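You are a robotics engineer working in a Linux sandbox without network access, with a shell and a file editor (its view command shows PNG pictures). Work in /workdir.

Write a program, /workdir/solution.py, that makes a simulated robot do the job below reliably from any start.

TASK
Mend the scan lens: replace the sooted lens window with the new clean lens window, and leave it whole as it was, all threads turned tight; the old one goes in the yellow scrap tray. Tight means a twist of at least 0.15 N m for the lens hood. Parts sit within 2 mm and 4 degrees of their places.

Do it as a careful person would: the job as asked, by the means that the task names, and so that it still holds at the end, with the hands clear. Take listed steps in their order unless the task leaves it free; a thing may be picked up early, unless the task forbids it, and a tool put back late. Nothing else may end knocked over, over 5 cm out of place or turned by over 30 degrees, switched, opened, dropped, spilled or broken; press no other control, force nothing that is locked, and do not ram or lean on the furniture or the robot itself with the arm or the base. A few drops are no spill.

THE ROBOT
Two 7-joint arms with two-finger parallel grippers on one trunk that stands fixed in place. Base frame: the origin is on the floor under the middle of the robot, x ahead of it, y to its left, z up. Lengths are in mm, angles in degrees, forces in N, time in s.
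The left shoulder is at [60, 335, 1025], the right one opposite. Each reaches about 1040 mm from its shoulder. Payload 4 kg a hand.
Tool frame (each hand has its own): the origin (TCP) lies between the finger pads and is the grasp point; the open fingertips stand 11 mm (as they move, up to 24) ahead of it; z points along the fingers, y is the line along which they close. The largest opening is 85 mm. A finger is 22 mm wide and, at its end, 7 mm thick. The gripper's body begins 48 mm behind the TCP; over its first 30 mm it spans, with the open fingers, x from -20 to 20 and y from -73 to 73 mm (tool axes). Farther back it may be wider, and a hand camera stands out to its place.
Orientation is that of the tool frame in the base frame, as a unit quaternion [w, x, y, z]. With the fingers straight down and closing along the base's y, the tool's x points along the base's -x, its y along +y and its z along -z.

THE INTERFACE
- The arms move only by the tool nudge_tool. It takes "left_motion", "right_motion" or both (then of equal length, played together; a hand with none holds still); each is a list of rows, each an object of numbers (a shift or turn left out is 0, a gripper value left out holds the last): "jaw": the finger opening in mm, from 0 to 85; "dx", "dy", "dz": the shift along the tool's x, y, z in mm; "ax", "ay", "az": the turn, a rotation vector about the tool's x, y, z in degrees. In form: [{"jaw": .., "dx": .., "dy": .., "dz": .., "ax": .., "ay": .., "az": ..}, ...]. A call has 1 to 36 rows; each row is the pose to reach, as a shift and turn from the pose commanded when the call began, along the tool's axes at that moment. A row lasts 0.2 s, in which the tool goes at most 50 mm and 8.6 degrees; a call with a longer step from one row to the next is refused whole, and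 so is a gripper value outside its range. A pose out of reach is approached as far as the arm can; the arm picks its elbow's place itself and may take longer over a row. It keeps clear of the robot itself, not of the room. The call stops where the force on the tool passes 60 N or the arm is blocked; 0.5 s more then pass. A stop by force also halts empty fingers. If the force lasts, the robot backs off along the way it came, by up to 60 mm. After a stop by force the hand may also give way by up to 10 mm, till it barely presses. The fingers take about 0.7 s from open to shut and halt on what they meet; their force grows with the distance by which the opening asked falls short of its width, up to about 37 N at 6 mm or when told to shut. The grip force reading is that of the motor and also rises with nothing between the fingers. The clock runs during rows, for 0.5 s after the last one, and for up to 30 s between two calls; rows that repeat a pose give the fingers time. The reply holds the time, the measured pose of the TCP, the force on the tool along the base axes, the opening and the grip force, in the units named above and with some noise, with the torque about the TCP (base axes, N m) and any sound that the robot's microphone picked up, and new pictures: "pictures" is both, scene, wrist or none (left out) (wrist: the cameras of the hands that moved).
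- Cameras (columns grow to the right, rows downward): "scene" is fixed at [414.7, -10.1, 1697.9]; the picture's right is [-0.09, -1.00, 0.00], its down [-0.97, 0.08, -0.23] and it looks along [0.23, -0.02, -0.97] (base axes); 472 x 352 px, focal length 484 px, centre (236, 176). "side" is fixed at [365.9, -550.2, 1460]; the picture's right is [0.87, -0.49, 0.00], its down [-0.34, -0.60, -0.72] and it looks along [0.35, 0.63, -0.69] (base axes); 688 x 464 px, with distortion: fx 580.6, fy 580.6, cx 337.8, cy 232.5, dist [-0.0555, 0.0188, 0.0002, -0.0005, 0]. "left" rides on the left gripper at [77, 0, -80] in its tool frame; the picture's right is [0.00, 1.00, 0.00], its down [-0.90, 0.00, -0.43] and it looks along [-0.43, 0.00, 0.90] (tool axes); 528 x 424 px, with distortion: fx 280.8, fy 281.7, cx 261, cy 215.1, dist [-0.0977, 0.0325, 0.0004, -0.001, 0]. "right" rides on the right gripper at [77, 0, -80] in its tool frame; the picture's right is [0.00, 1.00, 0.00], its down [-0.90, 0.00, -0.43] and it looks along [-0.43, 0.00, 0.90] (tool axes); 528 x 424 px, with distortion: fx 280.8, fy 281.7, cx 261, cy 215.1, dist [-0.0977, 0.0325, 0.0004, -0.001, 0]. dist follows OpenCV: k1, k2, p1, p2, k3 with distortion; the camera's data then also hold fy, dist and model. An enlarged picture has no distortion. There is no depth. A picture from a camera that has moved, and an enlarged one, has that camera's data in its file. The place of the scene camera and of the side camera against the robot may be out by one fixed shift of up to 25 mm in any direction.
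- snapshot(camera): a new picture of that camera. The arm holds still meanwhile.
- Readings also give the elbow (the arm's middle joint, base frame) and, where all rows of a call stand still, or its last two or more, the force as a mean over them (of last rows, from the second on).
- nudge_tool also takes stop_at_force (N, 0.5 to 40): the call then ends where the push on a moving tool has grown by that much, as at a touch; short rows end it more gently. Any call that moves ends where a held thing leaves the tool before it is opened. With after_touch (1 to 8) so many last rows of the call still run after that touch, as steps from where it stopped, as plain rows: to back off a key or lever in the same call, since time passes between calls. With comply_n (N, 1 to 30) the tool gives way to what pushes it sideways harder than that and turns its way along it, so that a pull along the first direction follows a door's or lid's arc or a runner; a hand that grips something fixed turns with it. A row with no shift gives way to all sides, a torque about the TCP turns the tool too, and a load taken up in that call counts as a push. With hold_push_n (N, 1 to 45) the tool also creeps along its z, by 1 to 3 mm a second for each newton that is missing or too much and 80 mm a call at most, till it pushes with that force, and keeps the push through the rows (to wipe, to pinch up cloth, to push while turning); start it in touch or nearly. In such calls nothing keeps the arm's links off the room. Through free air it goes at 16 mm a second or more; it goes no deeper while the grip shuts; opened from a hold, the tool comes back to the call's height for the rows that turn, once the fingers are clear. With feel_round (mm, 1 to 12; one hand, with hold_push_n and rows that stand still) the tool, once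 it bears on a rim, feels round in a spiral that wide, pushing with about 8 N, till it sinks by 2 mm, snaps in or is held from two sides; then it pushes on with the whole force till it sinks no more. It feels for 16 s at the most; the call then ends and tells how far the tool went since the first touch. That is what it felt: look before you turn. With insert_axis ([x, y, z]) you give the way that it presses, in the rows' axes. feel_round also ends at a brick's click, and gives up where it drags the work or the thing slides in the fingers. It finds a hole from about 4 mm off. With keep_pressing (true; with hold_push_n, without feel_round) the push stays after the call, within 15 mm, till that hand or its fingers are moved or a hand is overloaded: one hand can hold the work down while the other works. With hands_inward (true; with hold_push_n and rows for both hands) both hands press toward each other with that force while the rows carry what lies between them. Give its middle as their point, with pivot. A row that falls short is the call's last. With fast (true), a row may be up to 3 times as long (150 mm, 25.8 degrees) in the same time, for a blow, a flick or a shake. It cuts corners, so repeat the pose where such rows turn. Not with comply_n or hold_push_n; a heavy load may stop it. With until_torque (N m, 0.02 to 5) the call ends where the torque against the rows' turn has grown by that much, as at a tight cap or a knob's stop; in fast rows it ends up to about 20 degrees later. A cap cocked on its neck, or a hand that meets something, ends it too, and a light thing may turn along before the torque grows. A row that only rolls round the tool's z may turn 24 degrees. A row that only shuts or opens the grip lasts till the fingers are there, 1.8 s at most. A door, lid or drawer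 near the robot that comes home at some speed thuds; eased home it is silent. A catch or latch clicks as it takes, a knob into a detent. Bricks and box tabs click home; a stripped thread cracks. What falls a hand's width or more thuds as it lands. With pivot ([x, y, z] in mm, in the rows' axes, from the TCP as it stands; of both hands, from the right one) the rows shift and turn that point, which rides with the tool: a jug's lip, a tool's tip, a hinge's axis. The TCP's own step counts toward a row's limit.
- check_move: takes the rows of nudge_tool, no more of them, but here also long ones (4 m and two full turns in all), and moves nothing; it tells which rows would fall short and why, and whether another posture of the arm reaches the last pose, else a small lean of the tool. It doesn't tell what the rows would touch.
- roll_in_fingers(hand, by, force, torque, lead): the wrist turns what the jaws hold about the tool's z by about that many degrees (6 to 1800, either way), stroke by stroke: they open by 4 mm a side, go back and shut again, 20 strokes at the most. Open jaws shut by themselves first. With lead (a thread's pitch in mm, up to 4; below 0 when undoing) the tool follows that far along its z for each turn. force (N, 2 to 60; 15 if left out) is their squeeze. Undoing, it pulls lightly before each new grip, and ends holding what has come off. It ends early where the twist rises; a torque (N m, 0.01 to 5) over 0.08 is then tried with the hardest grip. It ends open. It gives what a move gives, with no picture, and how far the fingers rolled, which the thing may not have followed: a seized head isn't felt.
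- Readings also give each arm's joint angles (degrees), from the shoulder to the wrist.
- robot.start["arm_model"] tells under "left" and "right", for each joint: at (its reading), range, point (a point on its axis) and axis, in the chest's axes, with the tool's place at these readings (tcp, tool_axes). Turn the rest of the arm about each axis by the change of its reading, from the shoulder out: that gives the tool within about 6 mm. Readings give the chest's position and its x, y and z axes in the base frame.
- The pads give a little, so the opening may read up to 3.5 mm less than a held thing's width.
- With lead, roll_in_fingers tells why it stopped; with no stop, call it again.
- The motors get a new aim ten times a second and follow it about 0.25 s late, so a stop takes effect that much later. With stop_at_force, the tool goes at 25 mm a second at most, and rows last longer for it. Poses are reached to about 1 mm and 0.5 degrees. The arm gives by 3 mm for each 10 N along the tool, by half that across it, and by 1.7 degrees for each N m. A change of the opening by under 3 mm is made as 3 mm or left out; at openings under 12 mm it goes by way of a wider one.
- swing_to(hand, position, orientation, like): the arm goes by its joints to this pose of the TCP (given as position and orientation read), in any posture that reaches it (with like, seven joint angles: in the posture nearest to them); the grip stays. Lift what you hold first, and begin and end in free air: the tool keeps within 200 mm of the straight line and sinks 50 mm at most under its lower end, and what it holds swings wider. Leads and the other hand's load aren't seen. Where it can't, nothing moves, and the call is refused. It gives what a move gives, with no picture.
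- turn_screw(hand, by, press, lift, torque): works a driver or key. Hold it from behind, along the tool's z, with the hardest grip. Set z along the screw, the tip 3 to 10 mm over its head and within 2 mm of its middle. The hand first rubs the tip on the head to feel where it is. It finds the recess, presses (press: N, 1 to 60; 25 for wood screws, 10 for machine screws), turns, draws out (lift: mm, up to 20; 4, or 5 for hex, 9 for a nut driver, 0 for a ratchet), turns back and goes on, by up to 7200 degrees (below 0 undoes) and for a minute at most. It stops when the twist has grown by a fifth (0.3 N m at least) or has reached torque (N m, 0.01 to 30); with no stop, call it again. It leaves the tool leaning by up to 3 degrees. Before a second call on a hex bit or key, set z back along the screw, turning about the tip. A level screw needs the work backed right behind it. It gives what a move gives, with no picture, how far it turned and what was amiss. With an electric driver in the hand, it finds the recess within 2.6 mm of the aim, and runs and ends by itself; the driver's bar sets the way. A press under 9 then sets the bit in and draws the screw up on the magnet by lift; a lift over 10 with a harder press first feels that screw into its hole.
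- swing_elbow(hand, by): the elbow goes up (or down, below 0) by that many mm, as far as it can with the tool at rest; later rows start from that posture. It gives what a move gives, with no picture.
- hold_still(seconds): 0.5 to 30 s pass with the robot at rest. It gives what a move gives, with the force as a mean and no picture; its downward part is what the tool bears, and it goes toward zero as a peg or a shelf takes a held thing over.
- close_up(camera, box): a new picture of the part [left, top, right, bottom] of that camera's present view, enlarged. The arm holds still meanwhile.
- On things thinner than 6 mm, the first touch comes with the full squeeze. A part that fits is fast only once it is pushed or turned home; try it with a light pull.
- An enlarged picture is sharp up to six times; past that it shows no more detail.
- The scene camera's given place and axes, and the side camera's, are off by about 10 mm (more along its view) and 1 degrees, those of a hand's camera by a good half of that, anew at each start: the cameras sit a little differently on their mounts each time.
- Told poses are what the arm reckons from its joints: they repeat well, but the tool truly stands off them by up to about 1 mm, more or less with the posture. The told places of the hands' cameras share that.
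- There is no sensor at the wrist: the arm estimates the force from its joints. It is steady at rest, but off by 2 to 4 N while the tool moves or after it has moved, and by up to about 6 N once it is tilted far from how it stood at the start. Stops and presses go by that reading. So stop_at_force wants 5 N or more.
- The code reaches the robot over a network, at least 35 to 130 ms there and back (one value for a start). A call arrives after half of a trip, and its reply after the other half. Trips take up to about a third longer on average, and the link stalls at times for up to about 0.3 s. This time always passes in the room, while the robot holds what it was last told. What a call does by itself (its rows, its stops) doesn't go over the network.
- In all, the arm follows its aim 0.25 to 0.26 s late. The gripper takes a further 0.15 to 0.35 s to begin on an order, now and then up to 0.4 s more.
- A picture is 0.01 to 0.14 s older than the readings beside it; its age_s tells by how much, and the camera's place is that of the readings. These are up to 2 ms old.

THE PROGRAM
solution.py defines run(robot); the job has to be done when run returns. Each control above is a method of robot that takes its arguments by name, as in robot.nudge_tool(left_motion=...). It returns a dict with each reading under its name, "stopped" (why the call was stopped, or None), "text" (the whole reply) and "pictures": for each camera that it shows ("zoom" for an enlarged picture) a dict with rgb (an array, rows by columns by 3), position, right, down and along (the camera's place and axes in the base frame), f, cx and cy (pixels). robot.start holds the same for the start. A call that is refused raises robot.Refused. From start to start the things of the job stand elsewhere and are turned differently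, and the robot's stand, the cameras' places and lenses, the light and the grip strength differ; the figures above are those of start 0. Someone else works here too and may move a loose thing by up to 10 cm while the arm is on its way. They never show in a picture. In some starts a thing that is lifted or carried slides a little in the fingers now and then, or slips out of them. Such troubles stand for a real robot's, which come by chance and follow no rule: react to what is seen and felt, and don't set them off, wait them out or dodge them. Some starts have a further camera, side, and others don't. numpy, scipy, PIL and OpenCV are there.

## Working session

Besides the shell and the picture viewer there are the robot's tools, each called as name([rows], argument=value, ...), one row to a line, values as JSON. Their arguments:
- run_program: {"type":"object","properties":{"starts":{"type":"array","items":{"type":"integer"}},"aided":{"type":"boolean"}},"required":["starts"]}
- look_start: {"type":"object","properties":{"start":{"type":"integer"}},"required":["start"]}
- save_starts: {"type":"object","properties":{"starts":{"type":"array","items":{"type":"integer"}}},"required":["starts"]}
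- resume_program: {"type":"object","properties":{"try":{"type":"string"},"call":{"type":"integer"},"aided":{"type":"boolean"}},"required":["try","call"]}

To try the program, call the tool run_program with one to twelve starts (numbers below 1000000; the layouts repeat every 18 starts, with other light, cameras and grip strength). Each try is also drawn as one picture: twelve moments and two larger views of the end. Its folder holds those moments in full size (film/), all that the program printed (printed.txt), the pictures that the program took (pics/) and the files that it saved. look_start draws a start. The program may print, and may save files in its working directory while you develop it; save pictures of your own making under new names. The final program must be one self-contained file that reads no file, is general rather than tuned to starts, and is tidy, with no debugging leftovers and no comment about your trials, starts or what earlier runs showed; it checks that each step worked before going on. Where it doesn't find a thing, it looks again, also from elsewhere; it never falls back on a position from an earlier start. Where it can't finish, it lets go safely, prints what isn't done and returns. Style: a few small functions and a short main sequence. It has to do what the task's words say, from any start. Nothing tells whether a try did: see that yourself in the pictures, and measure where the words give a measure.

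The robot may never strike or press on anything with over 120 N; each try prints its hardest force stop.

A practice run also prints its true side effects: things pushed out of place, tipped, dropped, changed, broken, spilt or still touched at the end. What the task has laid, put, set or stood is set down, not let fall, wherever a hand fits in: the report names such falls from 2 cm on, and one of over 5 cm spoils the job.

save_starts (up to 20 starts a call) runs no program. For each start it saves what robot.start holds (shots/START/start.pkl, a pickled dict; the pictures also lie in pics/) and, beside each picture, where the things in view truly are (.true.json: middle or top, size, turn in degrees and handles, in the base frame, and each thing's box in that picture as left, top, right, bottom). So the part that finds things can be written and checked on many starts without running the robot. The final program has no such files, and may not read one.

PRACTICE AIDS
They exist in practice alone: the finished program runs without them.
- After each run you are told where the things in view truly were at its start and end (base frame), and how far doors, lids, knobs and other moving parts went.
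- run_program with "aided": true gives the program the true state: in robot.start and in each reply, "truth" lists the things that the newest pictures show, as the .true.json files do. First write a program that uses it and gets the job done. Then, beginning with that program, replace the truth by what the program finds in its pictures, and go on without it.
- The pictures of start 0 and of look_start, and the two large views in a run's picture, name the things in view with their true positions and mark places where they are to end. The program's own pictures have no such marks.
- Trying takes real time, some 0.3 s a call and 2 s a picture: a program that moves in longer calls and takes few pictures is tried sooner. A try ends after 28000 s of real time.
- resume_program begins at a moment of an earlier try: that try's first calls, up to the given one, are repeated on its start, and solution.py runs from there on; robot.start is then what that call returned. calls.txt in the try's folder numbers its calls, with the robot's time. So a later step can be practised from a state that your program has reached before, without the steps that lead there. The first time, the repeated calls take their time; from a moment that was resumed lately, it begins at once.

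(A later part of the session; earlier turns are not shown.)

```bash
cd /workdir && cat core.py
```

```text
"""Replace the sooted window of a scan lens with the clean one.

All parts are round, so each is found by fitting its circular edges in a hand camera's
picture. The hand cameras are first calibrated on the lens. Units: mm, degrees, N, N m.
"""
from collections import namedtuple
from contextlib import suppress

import cv2
import numpy as np
from scipy.optimize import least_squares
from scipy.spatial.transform import Rotation

# circles: (radius, height) of the edges that show; seat: height of the part's foot over the
# bench when it rests on the lens; grip: height of the TCP over its foot when it is held.
Part = namedtuple("Part", "name radius height circles seat grip")
LENS = Part("scan lens", 60, 61, ((59.1, 15), (34, 15), (34, 37)), 0, 0)
WHOLE = Part("scan lens", 60, 79, LENS.circles + ((27, 79.3), (16.6, 78.8)), 0, 0)
HOOD = Part("lens hood", 27, 26, ((27, 26.3), (16.6, 25.8)), 56, 27)
COLLAR = Part("window collar", 22, 14, ((22, 13.6), (14.1, 13.6)), 61, 25.5)
OLD = Part("sooted window", 18, 15, ((17.8, 15), (14.6, 15)), 56, 30.5)
NEW = OLD._replace(name="clean window")
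TRAY = Part("scrap tray", 75, 26, (), 0, 0)
LOWER_EDGE = {HOOD: (26.9, 1.5), COLLAR: (22, 1.0), OLD: (18.1, 0.2), NEW: (18.1, 0.2)}

HOOD_HOME = 53          # foot of the hood over the bench when it is screwed down
THREAD_PITCH, THREAD_TURN = 1.0, 1080
TIGHT = 0.55            # well over the twist asked for, since the arm only estimates it
PRESS = 20              # holds the lens on the bench against that twist
BOARD, TRAY_FLOOR = 6, 4
HAND_LENGTH = 310       # from the wrist to the TCP
FINGERTIP = 22          # from the TCP to the tips of the half-shut fingers
REACH = 718             # level distance from the shoulder up to which an upright hand works well
LOOKOUTS = ((560, 160), (500, 290), (630, 140))
HIGH = 1060
POSTURE = [-25, 20, -45, 80, 15, 85, 120]
MID_WRIST = 120         # swivel of the hand that leaves the wrist room to turn either way
SEEN = 0.66             # share of a part's edges that has to show in the picture
TOUCH = 7
UP = np.array([0.0, 0.0, 1.0])
AXIS_ENDS = np.outer((15, 79), UP)
FLAT = np.array([1.0, 1.0, 0.0])
FINGERS_DOWN = np.diag([-1.0, 1.0, -1.0])


class Setback(Exception):
    """A step did not work."""


def turn(vector):
    return Rotation.from_rotvec(vector, degrees=True).as_matrix()


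def turn_vector(matrix):
    return Rotation.from_matrix(matrix).as_rotvec(degrees=True)


def apart(a, b):
    return np.linalg.norm((a - b)[..., :2], axis=-1)


# ---------------------------------------------------------------- pictures

class View:
    """A picture with its camera, corrected by `mount` (shift and turn in the camera's axes)."""

    def __init__(self, picture, mount):
        self.picture = picture
        self.rgb = cv2.GaussianBlur(picture["rgb"].astype(np.float32), (0, 0), 1.0)
        self.remount(mount)

    def remount(self, mount):
        axes = np.column_stack([self.picture[k] for k in ("right", "down", "along")])
        self.eye = self.picture["position"] + axes @ mount[:3]
        self.axes = axes @ turn(mount[3:])
        return self

    def in_frame(self, origin, axes):
        self.eye, self.axes = (self.eye - origin) @ axes, axes.T @ self.axes
        return self

    def project(self, points):
        return to_pixels(self.picture, (points - self.eye) @ self.axes)

    def colours(self, pixels):
        pixels = pixels.astype(np.float32)
        return cv2.remap(self.rgb, pixels[..., 0], pixels[..., 1], cv2.INTER_LINEAR,
                         borderValue=(np.nan,) * 3)

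    def plan(self, points):
        """The colours at a grid of points; black outside the picture."""
        return np.nan_to_num(self.colours(self.project(points)))


def to_pixels(camera, points):
    k1, k2, p1, p2, _ = camera.get("dist", np.zeros(5))
    q = np.clip(points[..., :2] / np.maximum(points[..., 2:], 1), -3, 3)
    r2 = (q * q).sum(-1, keepdims=True)
    skew = np.array([p2, p1])
    q = q * (1 + k1 * r2 + k2 * r2 * r2 + 2 * (q @ skew)[..., None]) + skew * r2
    focal = camera["f"], camera.get("fy", camera["f"])
    return q * focal + (camera["cx"] - 0.5, camera["cy"] - 0.5)


def grid(middle, span, cell):
    steps = np.arange(-int(span / cell), int(span / cell) + 1) * cell
    x, y = np.meshgrid(steps, steps)
    return middle + np.dstack([x, y, 0 * x])


def ring(count):
    angles = np.arange(count) * 2 * np.pi / count
    return np.column_stack([np.cos(angles), np.sin(angles), 0 * angles])


def ring_scores(view, part, feet, cell):
    """For each place of the grid, how well the picture's edges run along the part's circles."""
    total = 0
    for height in {h for _, h in part.circles}:
        plan = cv2.GaussianBlur(np.sqrt(view.plan(feet + height * UP)), (0, 0), 0.7 / cell)
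        slope = cv2.Sobel(plan, -1, 1, 0) + 1j * cv2.Sobel(plan, -1, 0, 1)
        field = (slope * slope).sum(2)
        field /= np.abs(field) + 10
        for radius in (r for r, h in part.circles if h == height):
            spot = grid(np.zeros(3), radius + 3, cell) @ (1, 1j, 0)
            band = np.exp(-((np.abs(spot) - radius) / max(cell * 0.7, 0.7)) ** 2)
            kernel = band * np.exp(2j * np.angle(spot)) / band.sum()
            total = total + cv2.filter2D(field.real, -1, kernel.real)
            total = total + cv2.filter2D(field.imag, -1, kernel.imag)
    return total / len(part.circles)


def candidates(view, part, near, span, count=1):
    """The likeliest (score, foot) of the part on the level of `near`, within `span` of it."""
    cell = np.clip((span + part.radius) / 100, 0.5, 2.0)
    feet = grid(near, span + part.radius + 5, cell)
    scores = ring_scores(view, part, feet, cell) * (apart(feet, near) <= span)
    found = []
    for _ in range(count):
        best = np.unravel_index(scores.argmax(), scores.shape)
        found.append((float(scores[best]), feet[best]))
        scores[apart(feet, feet[best]) < part.radius] = -1
    return found


def outline(part, eye, covers=()):
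    """Points on the part's circles that `eye` sees past the part and the discs in `covers`."""
    points = []
    for radius, height in part.circles:
        circle = ring(120) * radius + height * UP
        walled = any(abs(r - radius) < 1 and h > height for r, h in part.circles)
        points.append(circle[ring(120) @ eye > radius] if walled else circle)
    points = np.vstack(points)
    for radius, middle in [(r, h * UP) for r, h in part.circles] + list(covers):
        share = (middle[2] - points[:, 2:]) / (eye[2] - points[:, 2:])
        hidden = (share[:, 0] > 0) & (apart(points + share * (eye - points), middle) < radius)
        points = points[~hidden]
    return points


def posed(part, points, pose):
    """The points at a pose: the foot, two tilts, and the glare that widens or thins a ring."""
    radii = np.linalg.norm(points * FLAT, axis=1, keepdims=True)
    glare = 0.5 * np.tanh(pose[5]) * np.sign(radii - part.radius + 2)
    return pose[:3] + (points + glare / radii * points * FLAT) @ turn(pose[3:] * FLAT).T


def nearest_edges(view, part, points, pose, width):
    """The points that have an edge within `width` pixels, those edges' pixels and normals."""
    pixels = view.project(posed(part, points, pose))
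    along = view.project(posed(part, points + 0.01 * np.cross(UP, points), pose)) - pixels
    normals = along[:, ::-1] * (1, -1) / (np.linalg.norm(along, axis=1, keepdims=True) + 1e-9)
    steps = np.arange(-width - 1.5, width + 1.6, 0.5)
    profile = np.sqrt(view.colours(pixels[:, None] + steps[:, None] * normals[:, None]))
    slope = np.nan_to_num(np.linalg.norm(profile[:, 4:] - profile[:, :-4], axis=2))
    steps, before, top, after = steps[3:-3], slope[:, :-2], slope[:, 1:-1], slope[:, 2:]
    strength = np.sqrt(top) * (top > before) * (top >= after) * (top > 0.4)
    sharp = strength.any(1)
    peak = (strength * np.exp(-0.5 * (steps / width) ** 2)).argmax(1)[sharp]
    before, top, after = before[sharp, peak], top[sharp, peak], after[sharp, peak]
    shift = steps[peak] + 0.25 * (before - after) / (before - 2 * top + after)
    return points[sharp], pixels[sharp] + shift[:, None] * normals[sharp], normals[sharp]


Fit = namedtuple("Fit", "foot tilt quality")


def fit(view, part, foot, unknowns, covers=()):
    """Fit the first `unknowns` numbers of the pose; the quality is the share of edge seen."""
    pose = np.r_[foot, 0.0, 0.0, 0.0]
    points = outline(part, view.eye - foot, [(r, middle - foot) for r, middle in covers])

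    def errors(values):
        model = view.project(posed(part, seen, np.r_[values, pose[unknowns:]]))
        return ((model - pixels) * normals).sum(1)

    for width in (10, 6, 4, 2.5, 2.5):
        seen, pixels, normals = nearest_edges(view, part, points, pose, width)
        if len(seen) < 20:
            return Fit(pose[:3], pose[3:] * FLAT, 0.0)
        result = least_squares(errors, pose[:unknowns], loss="cauchy", f_scale=width / 4)
        pose[:unknowns] = result.x
    return Fit(pose[:3], pose[3:] * FLAT, (np.abs(result.fun) < 1.2).sum() / len(points))


def best_fit(view, part, feet, unknowns, covers=()):
    return max((fit(view, part, foot, unknowns, covers) for foot in feet), key=lambda f: f.quality)


def locate(view, part, foot, span, depth, more_circles=()):
    """Search for the part within `span` across and `depth` in height, and fit its pose."""
    sight = foot + part.height * UP - view.eye
    levels = np.linspace(-depth, depth, 2 * int(depth * part.radius / abs(sight[2])) + 3)
    found = [candidates(view, part, foot + sight * z / sight[2], span)[0] for z in levels]
    model = part._replace(circles=part.circles + more_circles)
    plain = best_fit(view, model, [foot for _, foot in sorted(found, key=lambda c: -c[0])[:5]], 5)
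    glaring = fit(view, model, plain.foot, 6)
    return glaring if glaring.quality > plain.quality + 0.12 else plain


def fit_mount(sights):
    """The camera's mounting error and the lens's foot that agree best with all the sights.

    A sight is a view and, in its camera's axes, the two points of the lens's axis at AXIS_ENDS.
    """
    def errors(x):
        misses = [(x[6:] + AXIS_ENDS - view.remount(x[:6]).eye) @ view.axes - ends
                  for view, ends in sights]
        return np.r_[np.ravel(np.divide(misses, (0.25, 0.25, 0.6))), x[:3] / 8, x[3:6] / 0.6]

    view, ends = sights[0]
    result = least_squares(errors, np.r_[np.zeros(6), view.eye + view.axes @ ends[0]],
                           loss="soft_l1")
    return result.x[:6], result.x[6:], np.abs(result.fun).mean()


def is_yellow(rgb):
    red, green, blue = np.moveaxis(rgb, -1, 0)
    return (red > 70) & (green > 0.62 * red) & (green < red) & (blue < 0.42 * green)


def looks_like(view, part, foot):
    """Whether the colour agrees: a red collar, a black hood, glass that is teal only if clean."""
    radius = 3 if part in (OLD, NEW) else part.radius - 4
    red, green, _ = np.median(view.plan(foot + part.height * UP + radius * ring(24)[None])[0], 0)
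    if part == COLLAR:
        return red > 1.4 * green
    if part == HOOD:
        return max(red, green) < 140
    return (green > 1.1 * red and green > 90) == (part == NEW)


def tray_in(view, near):
    """The foot of the yellow patch of the tray's size that is nearest to `near`, or None."""
    rim = grid(near + TRAY.height * UP, 450, 2)
    mask = cv2.morphologyEx(is_yellow(view.plan(rim)).astype(np.uint8), cv2.MORPH_CLOSE,
                            np.ones((5, 5), np.uint8))
    feet = []
    for contour in cv2.findContours(mask, cv2.RETR_EXTERNAL, cv2.CHAIN_APPROX_NONE)[0]:
        (column, row), sides, _ = cv2.minAreaRect(contour)
        if 86 < 2 * min(sides) < 128 and 114 < 2 * max(sides) < 160:
            feet.append(rim[round(row), round(column)] - TRAY.height * UP)
    return min(feet, key=lambda foot: apart(foot, near), default=None)


def room_on(surface, seeds):
    """For each place of a 2 mm grid, the distance to the edge of the surface with the seeds."""
    _, labels = cv2.connectedComponents(surface.astype(np.uint8), connectivity=4)
    joined = np.isin(labels, labels[seeds & surface])
    return 2 * cv2.distanceTransform(joined.astype(np.uint8), cv2.DIST_L2, 5)


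def free_room(view, places, lens, window):
    """The free room round each place: on the bare bench, and on the board with the window."""
    plan = cv2.GaussianBlur(view.plan(places), (0, 0), 0.7)
    around = (np.abs(apart(places, lens) - 85) < 15) & (plan.min(2) > 100)
    if not around.any():
        return np.zeros((2, *around.shape))
    shade = plan / np.median(plan[around], axis=0)
    light = shade.mean(2)
    rough = cv2.morphologyEx(light, cv2.MORPH_GRADIENT, np.ones((3, 3), np.uint8))
    rough = cv2.morphologyEx(rough, cv2.MORPH_CLOSE, np.ones((5, 5), np.uint8))
    bench = (light > 0.7) & (np.ptp(shade, axis=2) < 0.1) & (rough < 0.045)
    board = (light > 0.4) & (np.abs(shade[..., 2] - 0.66 * shade[..., 0]) < 0.13 * shade[..., 0])
    return room_on(bench, around), room_on(board, apart(places, window) < 35)


# ---------------------------------------------------------------- arms

class Arm:
    """One arm, moved in base coordinates. It keeps track of the pose last commanded."""

    def __init__(self, robot, name):
        self.robot, self.name = robot, name
        self.side = 1 if name == "left" else -1
        joint = robot.start["arm_model"][name]["point"][1]
        self.shoulder = np.add(robot.start["chest position"], joint)
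        self.read(robot.start)
        self.forget_aim()
        self.camera = robot.start["pictures"][name]
        self.mount, self.bench, self.part = np.zeros(6), None, None
        view = View(self.camera, self.mount)
        self.camera_place = (view.eye - self.place) @ self.axes
        self.camera_axes = self.axes.T @ view.axes

    def read(self, reply):
        self.place = np.array(reply[self.name + "_position"])
        self.axes = Rotation.from_quat(np.roll(reply[self.name + "_orientation"], -1)).as_matrix()
        self.width = reply[self.name + "_width"]
        self.wrist = self.side * reply[self.name + "_joint angles"][6]
        return reply["stopped"]

    def forget_aim(self):
        self.aim, self.aim_axes, self.readings = self.place, self.axes, 1

    def follow(self, places, axes=None, jaw=None, **options):
        """Go through the places, turning evenly to `axes`. Tells why it stopped, if it did."""
        axes = self.aim_axes if axes is None else axes
        spin = turn_vector(self.aim_axes.T @ axes)
        rows = []
        for i, place in enumerate(places, 1):
            values = np.r_[(place - self.aim) @ self.aim_axes, spin * i / len(places)]
            rows.append(dict(zip(("dx", "dy", "dz", "ax", "ay", "az"), values.tolist())))
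        if jaw is not None:
            rows[0]["jaw"] = float(jaw)
        stopped = self.read(self.robot.nudge_tool(**{self.name + "_motion": rows}, **options))
        way = places[-1] - self.aim
< truncated lines 329-527 >
...  return True


def find_lens_again(cell):
    for arm, view in cell.overviews():
        _, foot = candidates(view, LENS, cell.at[LENS] + arm.bench * UP, 150)[0]
        if see_lens(cell, arm, foot * FLAT):
            return
    raise Setback("the scan lens was not found again")


def find_tray(cell):
    for arm, view in cell.overviews():
        foot = tray_in(view, cell.at.get(TRAY, cell.at[LENS]) + arm.bench * UP)
        if foot is not None:
            cell.at[TRAY] = foot * FLAT
            return
    raise Setback("the scrap tray was not found")


def measure(arm, part, near):
    """The part's pose in a close-up of that place, its height counted from the bench, or None."""
    foot = near + arm.bench * UP
    view = arm.close_up(foot + part.height * UP, part.radius + 22)
    found = locate(view, part, foot, 18, 10)
    # Any oval passes for a tilted part, so the more tilt, the more of its edge has to show.
    if (found.quality < SEEN + np.linalg.norm(found.tilt) / 150 or abs(found.foot[2] - foot[2]) > 20
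            or part == COLLAR and not looks_like(view, part, found.foot)):
        return None
    return found._replace(foot=found.foot - arm.bench * UP)


def find_part(cell, part):
    """Look over the bench and the lens until two views agree, which no printed likeness does."""
    others = [p for other, p in cell.at.items() if other not in (part, TRAY) and p[2] < 40]
    earlier = []
    for arm, view in cell.overviews():
        lens, feet = cell.at[LENS] + arm.bench * UP, []
        for score, foot in (candidates(view, part, lens + BOARD / 2 * UP, 420, 10)
                            + candidates(view, part, lens + part.seat * UP, 25)):
            near = foot - arm.bench * UP
            taken = any(np.linalg.norm(near - p) < 25 for p in others)
            if score > 0.3 and not taken and looks_like(view, part, foot):
                found = measure(arm, part, near)
                feet += [found.foot] if found else []
        for foot in feet:
            if any(np.linalg.norm(foot - other) < 12 for other in earlier):
                cell.at[part] = foot
                return True
        earlier += feet
    return False


def survey(cell):
    """Calibrate both cameras; find the lens, the tray, the clean window and the bare places."""
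    for arm in cell.arms:
        arm.take_posture()
    foot = None
    for arm in cell.arms:
        for _ in range(3):
            foot = calibrate(cell, arm, find_lens(cell) if foot is None else foot)
            if foot is not None:
                break
        else:
            raise Setback(f"the {arm.name} camera could not be calibrated")
    for part, height in ((HOOD, HOOD_HOME), (COLLAR, COLLAR.seat), (OLD, OLD.seat)):
        cell.at[part] = cell.at[LENS] + height * UP
    find_tray(cell)
    if not find_part(cell, NEW):
        raise Setback("the clean window was not found")
    places = grid(cell.at[LENS], 330, 2)
    bench, board = np.max([free_room(arm.snapshot(), places + arm.bench * UP, cell.at[LENS],
                                     cell.at[NEW]) for arm in cell.arms], axis=0)
    places[board > bench] += BOARD * UP
    cell.places, cell.room = places, np.maximum(bench, board)


def free_place(cell, part, arms):
    """A bare place near the lens that these arms reach."""
    room = np.minimum(cell.room, 55)
    for other, place in cell.at.items():
        if other != part:
            room = np.minimum(room, apart(cell.places, place) - other.radius - 10)
    for arm in arms:
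        room = room * (arm.distance(cell.places) < REACH - 16)
    score = room - 0.08 * apart(cell.places, cell.at[LENS])
    best = np.unravel_index(score.argmax(), score.shape)
    if room[best] < part.radius + 5:
        raise Setback(f"there is no room to put down the {part.name}")
    return cell.places[best]


# ---------------------------------------------------------------- handling

def travel(cell, arm, place, axes, jaw=None):
    """Go over the place, low over the bench, but well clear of the lens even if a part slides."""
    part = arm.part
    below, top = (part.grip, part.seat + part.height + 14) if part else (45, WHOLE.height + 4)

    def lowest(points):
        return arm.bench + below + np.clip(top + 80 - apart(points, cell.at[LENS]), 42, top)

    if arm.aim[2] < lowest(arm.aim) - 2:
        arm.go(arm.aim * FLAT + lowest(arm.aim) * UP, step=10)
    above = place * FLAT + max(place[2], lowest(place)) * UP
    path = arm.line(above, axes, 25)
    path[:, 2] = np.maximum(path[:, 2], lowest(path))
    arm.go_through(path, axes, jaw)


def grip_axes(cell, arm, part, place):
    """Tool axes at which the open fingers keep farthest from the other things."""
    def room(swivel):
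        finger = arm.facing(place, swivel)[:, 1] * (part.radius + 20)
        gaps = [apart(place + side * finger, p) - other.radius for other, p in cell.at.items()
                for side in (1, -1) if other != part and apart(p, place) > 20]
        return min(gaps + [30]) - 0.02 * swivel

    return arm.facing(place, max(range(50, 141, 15), key=room))


def grasp(cell, arm, part, swivel=None):
    """Measure the part from just above it and close the hand round it."""
    cell.clear_for(arm)
    place = cell.at[part] + (arm.bench + part.grip) * UP
    axes = arm.facing(place, swivel) if swivel else grip_axes(cell, arm, part, place)
    travel(cell, arm, place + 35 * UP, axes, jaw=2 * part.radius + 20)
    found = measure(arm, part, cell.at[part])
    if not found:
        raise Setback(f"the {part.name} is not where it was")
    cell.at[part] = found.foot
    top = found.foot + arm.bench * UP + part.height * turn(found.tilt)[:, 2]
    place = top - (part.grip - part.height) * axes[:, 2]
    arm.go(top - 27 * axes[:, 2], axes, step=15)
    if arm.feel(place, 10, step=5) and arm.place[2] > place[2] + 2.5:
        raise Setback(f"the fingers did not get round the {part.name}")
    arm.shut_on(part)


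def unscrew(arm):
    """Break the hood loose and undo it until a light pull lifts it."""
    arm.wrench(-90)
    for angle in (THREAD_TURN, 180, 360, 360, 360, 360):
        arm.spin(-angle)
        arm.shut_on(HOOD)
        height = arm.place[2]
        arm.go(arm.aim + 5 * UP, step=1)
        if arm.place[2] > height + 2:
            return
        arm.go(arm.aim - 5 * UP, step=2)
    raise Setback("the lens hood did not come off")


def ease_in(arm, rest):
    """Lower the TCP to `rest`, feeling round if the part catches on a rim. True if it got there."""
    arm.feel(rest - 1.5 * UP, TOUCH)
    if arm.place[2] > rest[2] + 2.5 and arm.holds(arm.part):
        arm.follow([arm.aim] * 2, hold_push_n=TOUCH, feel_round=3)
        arm.forget_aim()
    return arm.place[2] <= rest[2] + 2.5


def lift_collar(cell, arm):
    """Draw the collar slowly up; if the window wedges in it and comes along, put it back."""
    top = cell.at[COLLAR] * FLAT + (arm.bench + OLD.seat + OLD.height) * UP
    for _ in range(4):
        start = arm.place
        arm.go_through(np.linspace(start, start + 40 * UP, 36))
        view = arm.close_up(top, 40)
        near_side = ring(36)[ring(36) @ (view.eye - top) > 0.8 * apart(view.eye, top)]
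        if np.median(view.plan(top + (OLD.radius - 1.5) * near_side[None]).min(2)) > 60:
            return
        ease_in(arm, start)


def pick(cell, arm, part):
    screwed = part == HOOD and on_lens(cell, part)
    grasp(cell, arm, part, MID_WRIST if screwed else None)
    if screwed:
        unscrew(arm)
    arm.part = part
    if part == COLLAR and on_lens(cell, part):
        lift_collar(cell, arm)


def carry(cell, arm, place, axes):
    """Bring the held part over the place. Gives its foot as seen from the TCP, and its tilt."""
    part, hand = arm.part, axes @ FINGERS_DOWN
    foot = -part.grip * UP
    travel(cell, arm, place + arm.bench * UP - hand @ foot, axes)
    view = arm.close_up(arm.place + hand @ (foot + part.height * UP), part.radius + 18)
    if not arm.holds(part):
        raise Setback(f"the {part.name} slipped out of the fingers")
    view.in_frame(arm.place, arm.axes @ FINGERS_DOWN)
    found = locate(view, part, foot, 10, 10, (LOWER_EDGE[part],))
    if found.quality < SEEN or abs(found.foot[1]) > 3:
        return hand @ foot, 45
    # The fingers centre the part, so any offset toward one of them is the camera's error.
    arm.mount[0] -= found.foot[1]
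    tilt = np.degrees(np.arccos(min((hand @ turn(found.tilt))[2, 2], 1)))
    return hand @ (found.foot * (1, 0, 1)), tilt


def let_go(arm, part):
    arm.part = None
    arm.jaws(2 * part.radius + 14)
    arm.go(arm.aim - 35 * arm.aim_axes[:, 2], step=12, slack=20)


def set_down(cell, arm, place, axes):
    """Lower the held part until it, or else a fingertip, touches down at the place; let go."""
    part = arm.part
    foot, tilt = carry(cell, arm, place, axes)
    rest = place - foot * FLAT + (arm.bench + max(-foot[2], FINGERTIP)) * UP
    arm.feel(rest - 5 * UP, TOUCH)
    if arm.place[2] > rest[2] + 7.5 + part.radius * np.sin(np.radians(tilt)):
        raise Setback(f"the {part.name} did not get down to its place")
    cell.at[part] = place
    let_go(arm, part)


def park(cell, arm, arms):
    """Set the held part down where these arms reach it. A place that fails is not tried again."""
    place = free_place(cell, arm.part, arms)
    try:
        set_down(cell, arm, place, grip_axes(cell, arm, arm.part, place))
    finally:
        if arm.part and arm.holds(arm.part):
            cell.room = np.minimum(cell.room, apart(cell.places, place) - 15)


def take_for(cell, part, goal):
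    """Get the part into a hand that reaches the goal, by way of the bench if need be."""
    arm = cell.nearest(cell.at[part], goal)
    first, last = cell.nearest(cell.at[part]), cell.nearest(goal)
    if first is not last and max(arm.distance(cell.at[part]), arm.distance(goal)) > REACH:
        if last.distance(cell.at[part]) > REACH:
            pick(cell, first, part)
            park(cell, first, cell.arms)
        arm = last
    pick(cell, arm, part)
    return arm


def insert(cell, arm):
    """Line the held part up with the lens and lower it onto its seat."""
    part = arm.part
    foot, tilt = carry(cell, arm, cell.at[LENS], arm.facing(cell.at[LENS]))
    if tilt > 3 or foot[2] > 4.5 - part.grip:
        raise Setback(f"the {part.name} sits askew or too deep in the fingers")
    covers = [(part.radius + 2, arm.place + foot + z * UP) for z in (0, part.height)]
    if not see_lens(cell, arm, cell.at[LENS], covers):
        raise Setback("the scan lens is not where it was")
    rest = cell.at[LENS] + (arm.bench + part.seat) * UP - foot
    arm.go(rest * FLAT + arm.aim * UP)
    if not ease_in(arm, rest):
        raise Setback(f"the {part.name} did not go onto its seat")
    cell.at[part] = cell.at[LENS] + part.seat * UP
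    let_go(arm, part)


def check_seat(cell, arm, part, height):
    """See that the part sits level and centred on the lens, with its foot at that height."""
    found = see_lens(cell, arm, cell.at[LENS]) and measure(arm, part, cell.at[part])
    if (not found or apart(found.foot, cell.at[LENS]) > 2 or abs(found.foot[2] - height) > 2.5
            or np.linalg.norm(found.tilt) > 3.5):
        raise Setback(f"the {part.name} does not sit in its place")


# ---------------------------------------------------------------- the job

def draw_near(cell, arm):
    """Lift the lens by its hood and set it down just within the reach of an upright hand."""
    lens = cell.at[LENS]
    shift = (arm.shoulder - lens) * FLAT * (1 - (REACH - 6) / arm.distance(lens))
    grasp(cell, arm, HOOD, swivel=180)
    for move in (10 * UP, shift, -10 * UP):
        arm.go(arm.aim + move, step=6, slack=20)
    let_go(arm, HOOD)
    if not see_lens(cell, arm, lens + shift) or arm.distance(cell.at[LENS]) > REACH:
        raise Setback("the scan lens stands out of reach")


def take_off(cell, part):
    arm = cell.nearest(cell.at[LENS])
    if on_lens(cell, HOOD) and arm.distance(cell.at[LENS]) > REACH:
        draw_near(cell, arm)
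    if on_lens(cell, part):
        pick(cell, arm, part)
        park(cell, arm, [arm])


def scrap(cell, part):
    find_tray(cell)
    arm = take_for(cell, part, cell.at[TRAY])
    place = cell.at[TRAY] + TRAY_FLOOR * UP
    set_down(cell, arm, place, arm.facing(place))
    found = measure(arm, part, place)
    find_tray(cell)
    if not found or apart(found.foot, cell.at[TRAY]) > 45:
        raise Setback(f"the {part.name} does not lie in the tray")


def put_on(cell, part):
    arm = take_for(cell, part, cell.at[LENS])
    insert(cell, arm)
    check_seat(cell, arm, part, part.seat)


def screw_on(cell, part):
    put_on(cell, part)
    arm = cell.nearest(cell.at[LENS])
    grasp(cell, arm, part, MID_WRIST)
    if arm.spin(THREAD_TURN) < 0.7 * THREAD_TURN:
        raise Setback(f"the {part.name} does not run freely on its thread")
    if not any(arm.wrench(90) for _ in range(6)):
        raise Setback(f"the {part.name} did not get tight")
    let_go(arm, part)
    check_seat(cell, arm, part, HOOD_HOME)


def free_hands(cell):
    """Put down what is still held, note where a lost part fell, and draw back."""
    for arm in cell.arms:
        if arm.part and arm.holds(arm.part):
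            park(cell, arm, [arm])
        elif arm.part:
            cell.at[arm.part], arm.part = arm.place * FLAT, None
        elif arm.place[2] < HIGH - 10:
            arm.jaws(min(arm.width + 14, 85))
        arm.rise()


def withdraw(cell, troubles):
    """End with both hands empty and drawn back; what can't be parked is set down where it is."""
    with suppress(*troubles):
        free_hands(cell)
    for arm in cell.arms:
        with suppress(*troubles):
            if arm.part:
                arm.feel(arm.aim * FLAT + (arm.bench + arm.part.grip) * UP, TOUCH, step=4)
                let_go(arm, arm.part)
            arm.rise()


def persist(cell, step, part):
    """Do the step; after a setback, free the hands, look round and begin it anew."""
    for attempt in range(8):
        try:
            if attempt:
                free_hands(cell)
                find_lens_again(cell)
                find_part(cell, part)
            return step(cell, part)
        except Setback as setback:
            print("Setback:", setback)
    raise Setback("too many setbacks")


def run(robot):
    cell, troubles = Cell(robot), (Setback, robot.Refused)
    steps = [(take_off, HOOD), (take_off, COLLAR), (scrap, OLD),
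             (put_on, NEW), (put_on, COLLAR), (screw_on, HOOD)]
    try:
        survey(cell)
        while steps:
            persist(cell, *steps[0])
            steps.pop(0)
        print("The scan lens is mended and the sooted window lies in the scrap tray.")
    except troubles as trouble:
        undone = [f"{step.__name__.replace('_', ' ')} the {part.name}" for step, part in steps]
        print(f"Stopped, as {trouble}. Not done: {', '.join(undone)}.")
    withdraw(cell, troubles)
```

```bash
cd /workdir && cat debug.py && cat sb.py && cat summ.py && cat ed.py && ls runs | tail -30
```

```text
# ======== practice-only wrapper
import pickle as _pk, time as _time, traceback as _tb
np.set_printoptions(suppress=True, precision=2, linewidth=200)
_log = open('log.txt', 'w'); _S = dict(n=0, t=0, truth={}, pics=[], fits=[], quiet=0, stack=[])
def _say(*a): print(f"[{_S['n']} {_S['t']:.0f}s]", *a, file=_log, flush=True)
_NAMES = {'scan lens':'scan lens','lens hood':'lens hood','window collar':'window collar','sooted window':'sooted lens window','clean window':'clean lens window','scrap tray':'yellow scrap tray','board':'lens parts board'}
class _Robot:
    def __init__(s, r): s.r = r; s.start = r.start; s.Refused = r.Refused; s.note(r.start); s.last = r.start
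    def note(s, rep):
        for t in rep.get('truth', []):
            if t['name'] in _NAMES.values():
                o = _S['truth'].get(t['name'])
                if o is None or np.abs(np.subtract(o['centre'], t['centre'])).max() > 1.5 or abs(o['tilt']-t['tilt']) > 1:
                    _say('      TRUE', t['name'], t['centre'], 'tilt', t['tilt'], 'yaw', t['yaw'])
                _S['truth'][t['name']] = t
    def __getattr__(s, name):
        def call(**k):
            try: rep = getattr(s.r, name)(**k)
            except Exception as e:
                _say('REFUSED', name, e); raise
            _S['n'] += 1; _S['t'] = rep.get('clock', _S['t'])
            if 'clock' in rep: s.last = rep
            h = k.get('hand') or ('left' if 'left_motion' in k else 'right' if 'right_motion' in k else None)
            if h and h+'_position' in rep:
                ex = [l[:230].replace('the force on the tool changed by as much as was asked','FORCE').split('; the commanded pose')[0] for l in rep['text'].split('\n') if not l.startswith(('left_','right_','chest','clock','left joints','right joints'))]
                R = Rotation.from_quat(np.roll(rep[h+'_orientation'], -1)).as_matrix()
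                _say('    .', name[:5], h[0], {a: b for a, b in k.items() if not a.endswith('motion') and a != 'hand'} or '', rep[h+'_position'], 'z', np.degrees(R[:2, 2]).round(1), 'w', rep[h+'_width'], 'F', rep[h+'_contact_force'], 'j', rep[h+'_joint angles'][3], rep[h+'_joint angles'][6], *ex)
            for c, p in rep.get('pictures', {}).items():
                cam = k.get('camera', c)
                p['id'] = _S['n']
                q = {a: b for a, b in p.items() if a != 'rgb'}
                q.update(png=cv2.imencode('.png', p['rgb'])[1], cam=cam, stack=list(_S['stack']), tp=s.last.get(cam+'_position'), tq=s.last.get(cam+'_orientation'), truth=rep.get('truth'))
                _S['pics'].append(q)
            s.note(rep)
            return rep
        return call
def _short(a):
    if isinstance(a, Part): return a.name + ('+' if a is WHOLE else '')
    if isinstance(a, Arm): return a.name
    if isinstance(a, View): return f"pic{a.picture.get('id')}"
    if isinstance(a, Cell): return ''
    if isinstance(a, np.ndarray): return str(a) if a.size < 8 else ''
    if isinstance(a, (tuple, list)): return '(' + ' '.join(map(_short, a)) + ')'
    if isinstance(a, (float, np.floating)): return f'{a:.2f}'
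    return str(a)
def _wrap(name, enter=False, hush=False):
    if name not in globals(): return
    f = globals()[name]
    def g(*a, **k):
        txt = name + ' ' + ' '.join(map(_short, a[:4] if name in ('fit','locate','best_fit') else a))
        if enter: _say(txt)
        _S['quiet'] += hush; _S['stack'].append(name)
        try: r = f(*a, **k)
        except Setback as e:
            if not getattr(e, 'told', 0): _say('SETBACK in', name, ':', e); e.told = 1
            raise
        finally: _S['quiet'] -= hush; _S['stack'].pop()
        if not _S['quiet'] and (r is not None or not enter):
            more = ''
            if name in ('fit','locate','best_fit'):
                t = _S['truth'].get(_NAMES.get(a[1].name))
                if t: more = f"err {r.foot - np.r_[t['centre'][:2], t['foot_top_z'][0]]}"
                _S['fits'].append(dict(pic=a[0].picture.get('id'), eye=a[0].eye, axes=a[0].axes, part=_short(a[1]), obj=tuple(a[1]), args=a[2:], kw=k, res=tuple(r), stack=list(_S['stack'])))
            _say('  ', name if enter or name == 'fit_mount' else txt, '->', _short(r), more)
        return r
    g.__name__ = name; globals()[name] = g
for _n in 'survey calibrate find_lens find_lens_again find_tray find_part grasp set_down insert park take_off scrap put_on screw_on unscrew free_hands take_for lift_collar ease_in withdraw check_seat draw_near'.split(): _wrap(_n, True)
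for _n in 'fit tray_in looks_like carry free_place'.split(): _wrap(_n)
_wrap('fit_mount', hush=True); _wrap('locate', hush=True); _wrap('best_fit', hush=True)
_run = run
def run(robot):
    t0 = _time.time()
    try: _run(_Robot(robot))
    except Exception: _say(_tb.format_exc()); raise
    finally:
        _say('END real', round(_time.time()-t0))
        _pk.dump(dict(pics=_S['pics'], fits=_S['fits']), open('data.pkl', 'wb'))
import sys,re
# show context round setbacks
b,a=int(sys.argv[1]),int(sys.argv[2])
def sh(l):
    l=re.sub(r' j [-\d.]+ ',' j7 ',l); l=re.sub(r' +',' ',l).replace("{'stop_at_force': ","{").replace('[ ','[').replace(' ]',']').replace('. nudge','.')
    return l[:230].rstrip()
for r in sys.argv[3:]:
    r,_,lim=r.partition(':')
    L=open(f'runs/{r}/log.txt').read().split('\n'); print('==',r); last=-1
    idx=[i for i,l in enumerate(L) if 'SETBACK' in l]
    if lim: idx=[idx[int(k)] for k in lim.split(',')]
    for i in idx:
        if i-b>last: print('  ...')
        for j in range(max(i-b,last+1),min(i+a+1,len(L))):
            if 'looks_like' not in L[j] or 'True' in L[j]: print(sh(L[j]))
            last=j
import sys,glob,re
for d in sorted(glob.glob(f'runs/{sys.argv[1]}_start*'),key=lambda s:int(s.split('start')[1])):
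    try: L=open(d+'/log.txt').read()
    except FileNotFoundError: continue
    ev=re.findall(r'\[(\d+) \d+s\] SETBACK in (\w+) : (.*)',L)
    print(d[5:],L.strip().split('\n')[-1],'| slips',L.count('left the tool'),'reach',L.count('out of reach'),'feel',L.count('feel_round'),'rolls',re.findall(r'rolled: (-?\d+)',L),'lift',len(re.findall(r'fit pic\d+ sooted',L)),[f'{a}:{b}:{c[4:]}' for a,b,c in ev])
import re
class Ed:
    def __init__(s,f='core.py'): s.f=f; s.s=open(f).read()
    def rep(s,a,b):
        assert s.s.count(a)==1,(s.s.count(a),a); s.s=s.s.replace(a,b)
    def fn(s,name,body):
        m=re.search(r'^def %s\(.*?(?=\n\n\n|\Z)'%name,s.s,re.S|re.M); assert m,name
        body=body.strip('\n')
        s.s=s.s[:m.start()]+body+(s.s[m.end():] if body else s.s[m.end()+3:])
        if not s.s.endswith('\n'): s.s+='\n'
    def meth(s,name,body):
        m=re.search(r'^    def %s\(.*?(?=\n\n    def |\n\n\n)'%name,s.s,re.S|re.M); assert m,name
        body=body.strip('\n')
        s.s=s.s[:m.start()]+body+(s.s[m.end():] if body else s.s[m.end()+2:])
    def save(s): open(s.f,'w').write(s.s)
025_start28
025_start34
026_start100
026_start101
026_start102
026_start103
026_start104
026_start105
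026_start106
026_start107
026_start108
026_start109
026_start110
026_start111
027_start101
028_start105
029_start105
030_start85
031_start94
032_start85
033_start85
034_start85
035_start85
035_start88
035_start94
035_start95
035_start96
035_start97
035_start98
035_start99
```

```bash
cd /workdir && sed -n 312,532p core.py
```

```text
    def forget_aim(self):
        self.aim, self.aim_axes, self.readings = self.place, self.axes, 1

    def follow(self, places, axes=None, jaw=None, **options):
        """Go through the places, turning evenly to `axes`. Tells why it stopped, if it did."""
        axes = self.aim_axes if axes is None else axes
        spin = turn_vector(self.aim_axes.T @ axes)
        rows = []
        for i, place in enumerate(places, 1):
            values = np.r_[(place - self.aim) @ self.aim_axes, spin * i / len(places)]
            rows.append(dict(zip(("dx", "dy", "dz", "ax", "ay", "az"), values.tolist())))
        if jaw is not None:
            rows[0]["jaw"] = float(jaw)
        stopped = self.read(self.robot.nudge_tool(**{self.name + "_motion": rows}, **options))
        way = places[-1] - self.aim
        if stopped:
            way = way * ((self.place - self.aim) @ way) / max(way @ way, 1e-6)
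        self.aim, self.aim_axes = self.aim + way, axes
        # The measured pose scatters about the commanded one, so their mean difference is drift.
        miss, twist = self.place - self.aim, turn_vector(self.axes @ axes.T)
        if np.linalg.norm(miss) > 6 or np.linalg.norm(twist) > 2.5:
            self.forget_aim()
        elif not options and np.linalg.norm(way) > 3:
            self.readings = min(self.readings + 1, 8)
            self.aim = self.aim + miss / self.readings
            self.aim_axes = turn(twist / self.readings) @ axes
        return stopped

    def line(self, place, axes, step):
        angle = 0 if axes is None else np.linalg.norm(turn_vector(self.aim_axes.T @ axes))
        count = int(max(np.linalg.norm(place - self.aim) / step, angle / 8)) + 1
        return np.linspace(self.aim, place, min(count, 36) + 1)[1:]

    def go(self, place, axes=None, jaw=None, step=40, slack=8):
        self.go_through(self.line(place, axes, step), axes, jaw, slack)

    def go_through(self, places, axes=None, jaw=None, slack=8):
        stopped = self.follow(places, axes, jaw)
        if stopped or np.linalg.norm(self.place - places[-1]) > slack:
            raise Setback((stopped or f"the {self.name} arm fell short").split(";")[0])

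    def feel(self, place, force, step=2.0):
        """Go slowly toward the place. Tells if the hand met something on the way."""
        return self.follow(self.line(place, None, step), stop_at_force=force)

    def jaws(self, opening):
        self.follow([self.aim], jaw=opening)

    def holds(self, part):
        return abs(self.width - 2 * part.radius) < 4

    def shut_on(self, part):
        self.jaws(2 * part.radius - 14)
        if not self.holds(part):
            raise Setback(f"the fingers missed the {part.name}")

    def spin(self, angle):
        """Spin the loose hood along its thread by that angle, or until it stops. Tells how far."""
        axis, axes, wrist = self.aim * FLAT, self.aim_axes, self.wrist
        sense, turned, stopped = angle / abs(angle), 0, None
        while not stopped and turned < abs(angle) - 30:
            reply = self.robot.roll_in_fingers(hand=self.name, by=angle - sense * turned, force=25,
                                               torque=0.3, lead=sense * THREAD_PITCH)
            stopped = self.read(reply)
            turned += max(abs(reply["fingers rolled"]), 60)
            self.forget_aim()
            self.jaws(2 * HOOD.radius + 14)
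            place = axis + min(self.place[2], self.bench + HOOD.seat + HOOD.grip) * UP
            for wound in np.linspace(self.wrist - wrist, 0, 3):
                self.go(place, axes @ turn(wound * UP))
        return turned

    def wrench(self, angle):
        """Turn the hood slowly while pressing the lens down. True if the twist rose to TIGHT."""
        place, axes = self.aim, self.aim_axes
        self.shut_on(HOOD)
        stopped = self.follow([place] * 36, axes @ turn(angle * UP),
                              hold_push_n=PRESS, until_torque=TIGHT)
        tight = "torque" in (stopped or "") and self.place[2] > place[2] - 6
        self.forget_aim()
        self.jaws(2 * HOOD.radius + 14)
        self.go(place, axes)
        return tight

    def distance(self, place):
        return apart(place, self.shoulder)

    def facing(self, place, swivel=50, lean=0):
        """Tool axes for work at a place: leaning outward, the camera `swivel` off the near side."""
        out = place - self.shoulder
        heading = turn(UP * np.degrees(np.arctan2(out[1], out[0])))
        leaning = turn([0, -lean - self.lean_for(place), 0])
        return heading @ leaning @ turn(UP * self.side * swivel) @ FINGERS_DOWN

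    def lean_for(self, place):
        """The lean that brings a place out of upright reach well within reach."""
        excess = self.distance(place) - REACH
        return np.degrees(np.arcsin(min((excess + 20) / HAND_LENGTH, 0.7))) if excess > 0 else 0

    def rise(self, x=430, y=380):
        """Go up out of the other arm's way, or to a lookout."""
        place = np.array([x, self.side * y, HIGH])
        if np.linalg.norm(place - self.place) > 10:
            if self.bench is not None and self.place[2] < self.bench + 110:
                self.go(self.aim * FLAT + (self.bench + 120) * UP, step=20)
            self.go(place, turn(UP * self.side * y / 12) @ FINGERS_DOWN, None if self.part else 85)

    def take_posture(self):
        """High over the bench, swing into the posture that leaves every joint room to work."""
        for x, y in ((500, 290), (450, 380)):
            place = np.array([x, self.side * y, HIGH + 50.0])
            self.follow(self.line(place, None, 40))
            orientation = np.roll(Rotation.from_matrix(self.facing(place)).as_quat(), 1)
            with suppress(self.robot.Refused):
                self.read(self.robot.swing_to(hand=self.name, position=place.tolist(),
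                                              orientation=orientation.tolist(), like=POSTURE))
                break
        self.forget_aim()

    def settle(self):
        self.read(self.robot.hold_still(seconds=0.5))

    def snapshot(self):
        return View(self.robot.snapshot(camera=self.name)["pictures"][self.name], self.mount)

    def close_up(self, place, radius):
        """An enlarged picture of what lies within `radius` of the place."""
        self.settle()
        point = ((place - self.place) @ self.axes - self.camera_place) @ self.camera_axes
        point = (point - self.mount[:3]) @ turn(self.mount[3:])
        size = np.array(self.camera["rgb"].shape[1::-1])
        half = np.clip(radius * self.camera["f"] / max(point[2], 1), 36, size[1] / 2)
        middle = np.clip(to_pixels(self.camera, point), half, size - half)
        box = np.r_[middle - half, middle + half].round().astype(int).tolist()
        return View(self.robot.close_up(camera=self.name, box=box)["pictures"]["zoom"], self.mount)


# ---------------------------------------------------------------- finding things

class Cell:
    """The two arms and where each thing's foot was last seen, its height counted from the bench."""

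    def __init__(self, robot):
        self.arms = [Arm(robot, "left"), Arm(robot, "right")]
        self.at = {}

    def nearest(self, *places):
        return min(self.arms, key=lambda arm: max(arm.distance(p) for p in places))

    def clear_for(self, arm):
        for other in self.arms:
            if other is not arm:
                other.rise()

    def overviews(self):
        """(arm, picture) from one lookout after the other."""
        for x, y in LOOKOUTS:
            for arm in sorted(self.arms, key=lambda a: a.place[2]):
                arm.rise(x, y)
            for arm in self.arms:
                yield arm, arm.snapshot()


def find_lens(cell):
    """The rough foot of the whole lens; its size in the picture gives the bench's height."""
    for arm, view in cell.overviews():
        middle = (arm.place + (80, 0, 0)) * FLAT
        found = [candidates(view, WHOLE, middle + z * UP, 320)[0] for z in range(660, 830, 15)]
        score, foot = max(found, key=lambda c: c[0])
        if score > 0.35:
            result = locate(arm.close_up(foot + 40 * UP, 85), WHOLE, foot, 15, 35)
            if result.quality > SEEN:
                return result.foot
    raise Setback("the scan lens was not found")


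def calibrate(cell, arm, foot):
    """Look at the lens from several sides to learn how the hand's camera really sits."""
    cell.clear_for(arm)
    sights, mount = [], arm.mount
    for lean, swivel, distance in ((20, 50, 190), (0, 50, 95), (0, 130, 95), (0, 210, 95),
                                   (22, 210, 100)):
        axes = arm.facing(foot, swivel, lean)
        arm.go(foot + 45 * UP - distance * axes[:, 2], axes, jaw=85, slack=40)
        view = arm.close_up(foot + 40 * UP, 75).remount(mount)
        found = locate(view, WHOLE, foot, 30, 25)
        if found.quality < SEEN:
            return None
        sights.append((view, (found.foot + AXIS_ENDS @ turn(found.tilt).T - view.eye) @ view.axes))
        mount, foot, error = fit_mount(sights)
        if error > 2:
            return None
    arm.mount, arm.bench = mount, foot[2]
    cell.at[LENS] = foot * FLAT
    return foot


def on_lens(cell, part):
    return apart(cell.at[part], cell.at[LENS]) < 30 and cell.at[part][2] > 40


def see_lens(cell, arm, near, covers=()):
    """Measure the lens's foot in a close-up; what sits on the lens has moved with it."""
    foot = near + arm.bench * UP
    view = arm.close_up(foot + 20 * UP, 75)
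    _, foot = candidates(view, LENS, foot, 15)[0]
    covers = [(28, foot + z * UP) for z in (50, 62, 75)] + list(covers)
    found = best_fit(view, LENS, foot + 2 * ring(5), 3, covers)
    if found.quality < SEEN:
        return False
    shift = found.foot * FLAT - cell.at[LENS]
    for part in [p for p in cell.at if p == LENS or on_lens(cell, p)]:
        cell.at[part] = cell.at[part] + shift
    return True


def find_lens_again(cell):
    for arm, view in cell.overviews():
        _, foot = candidates(view, LENS, cell.at[LENS] + arm.bench * UP, 150)[0]
        if see_lens(cell, arm, foot * FLAT):
```

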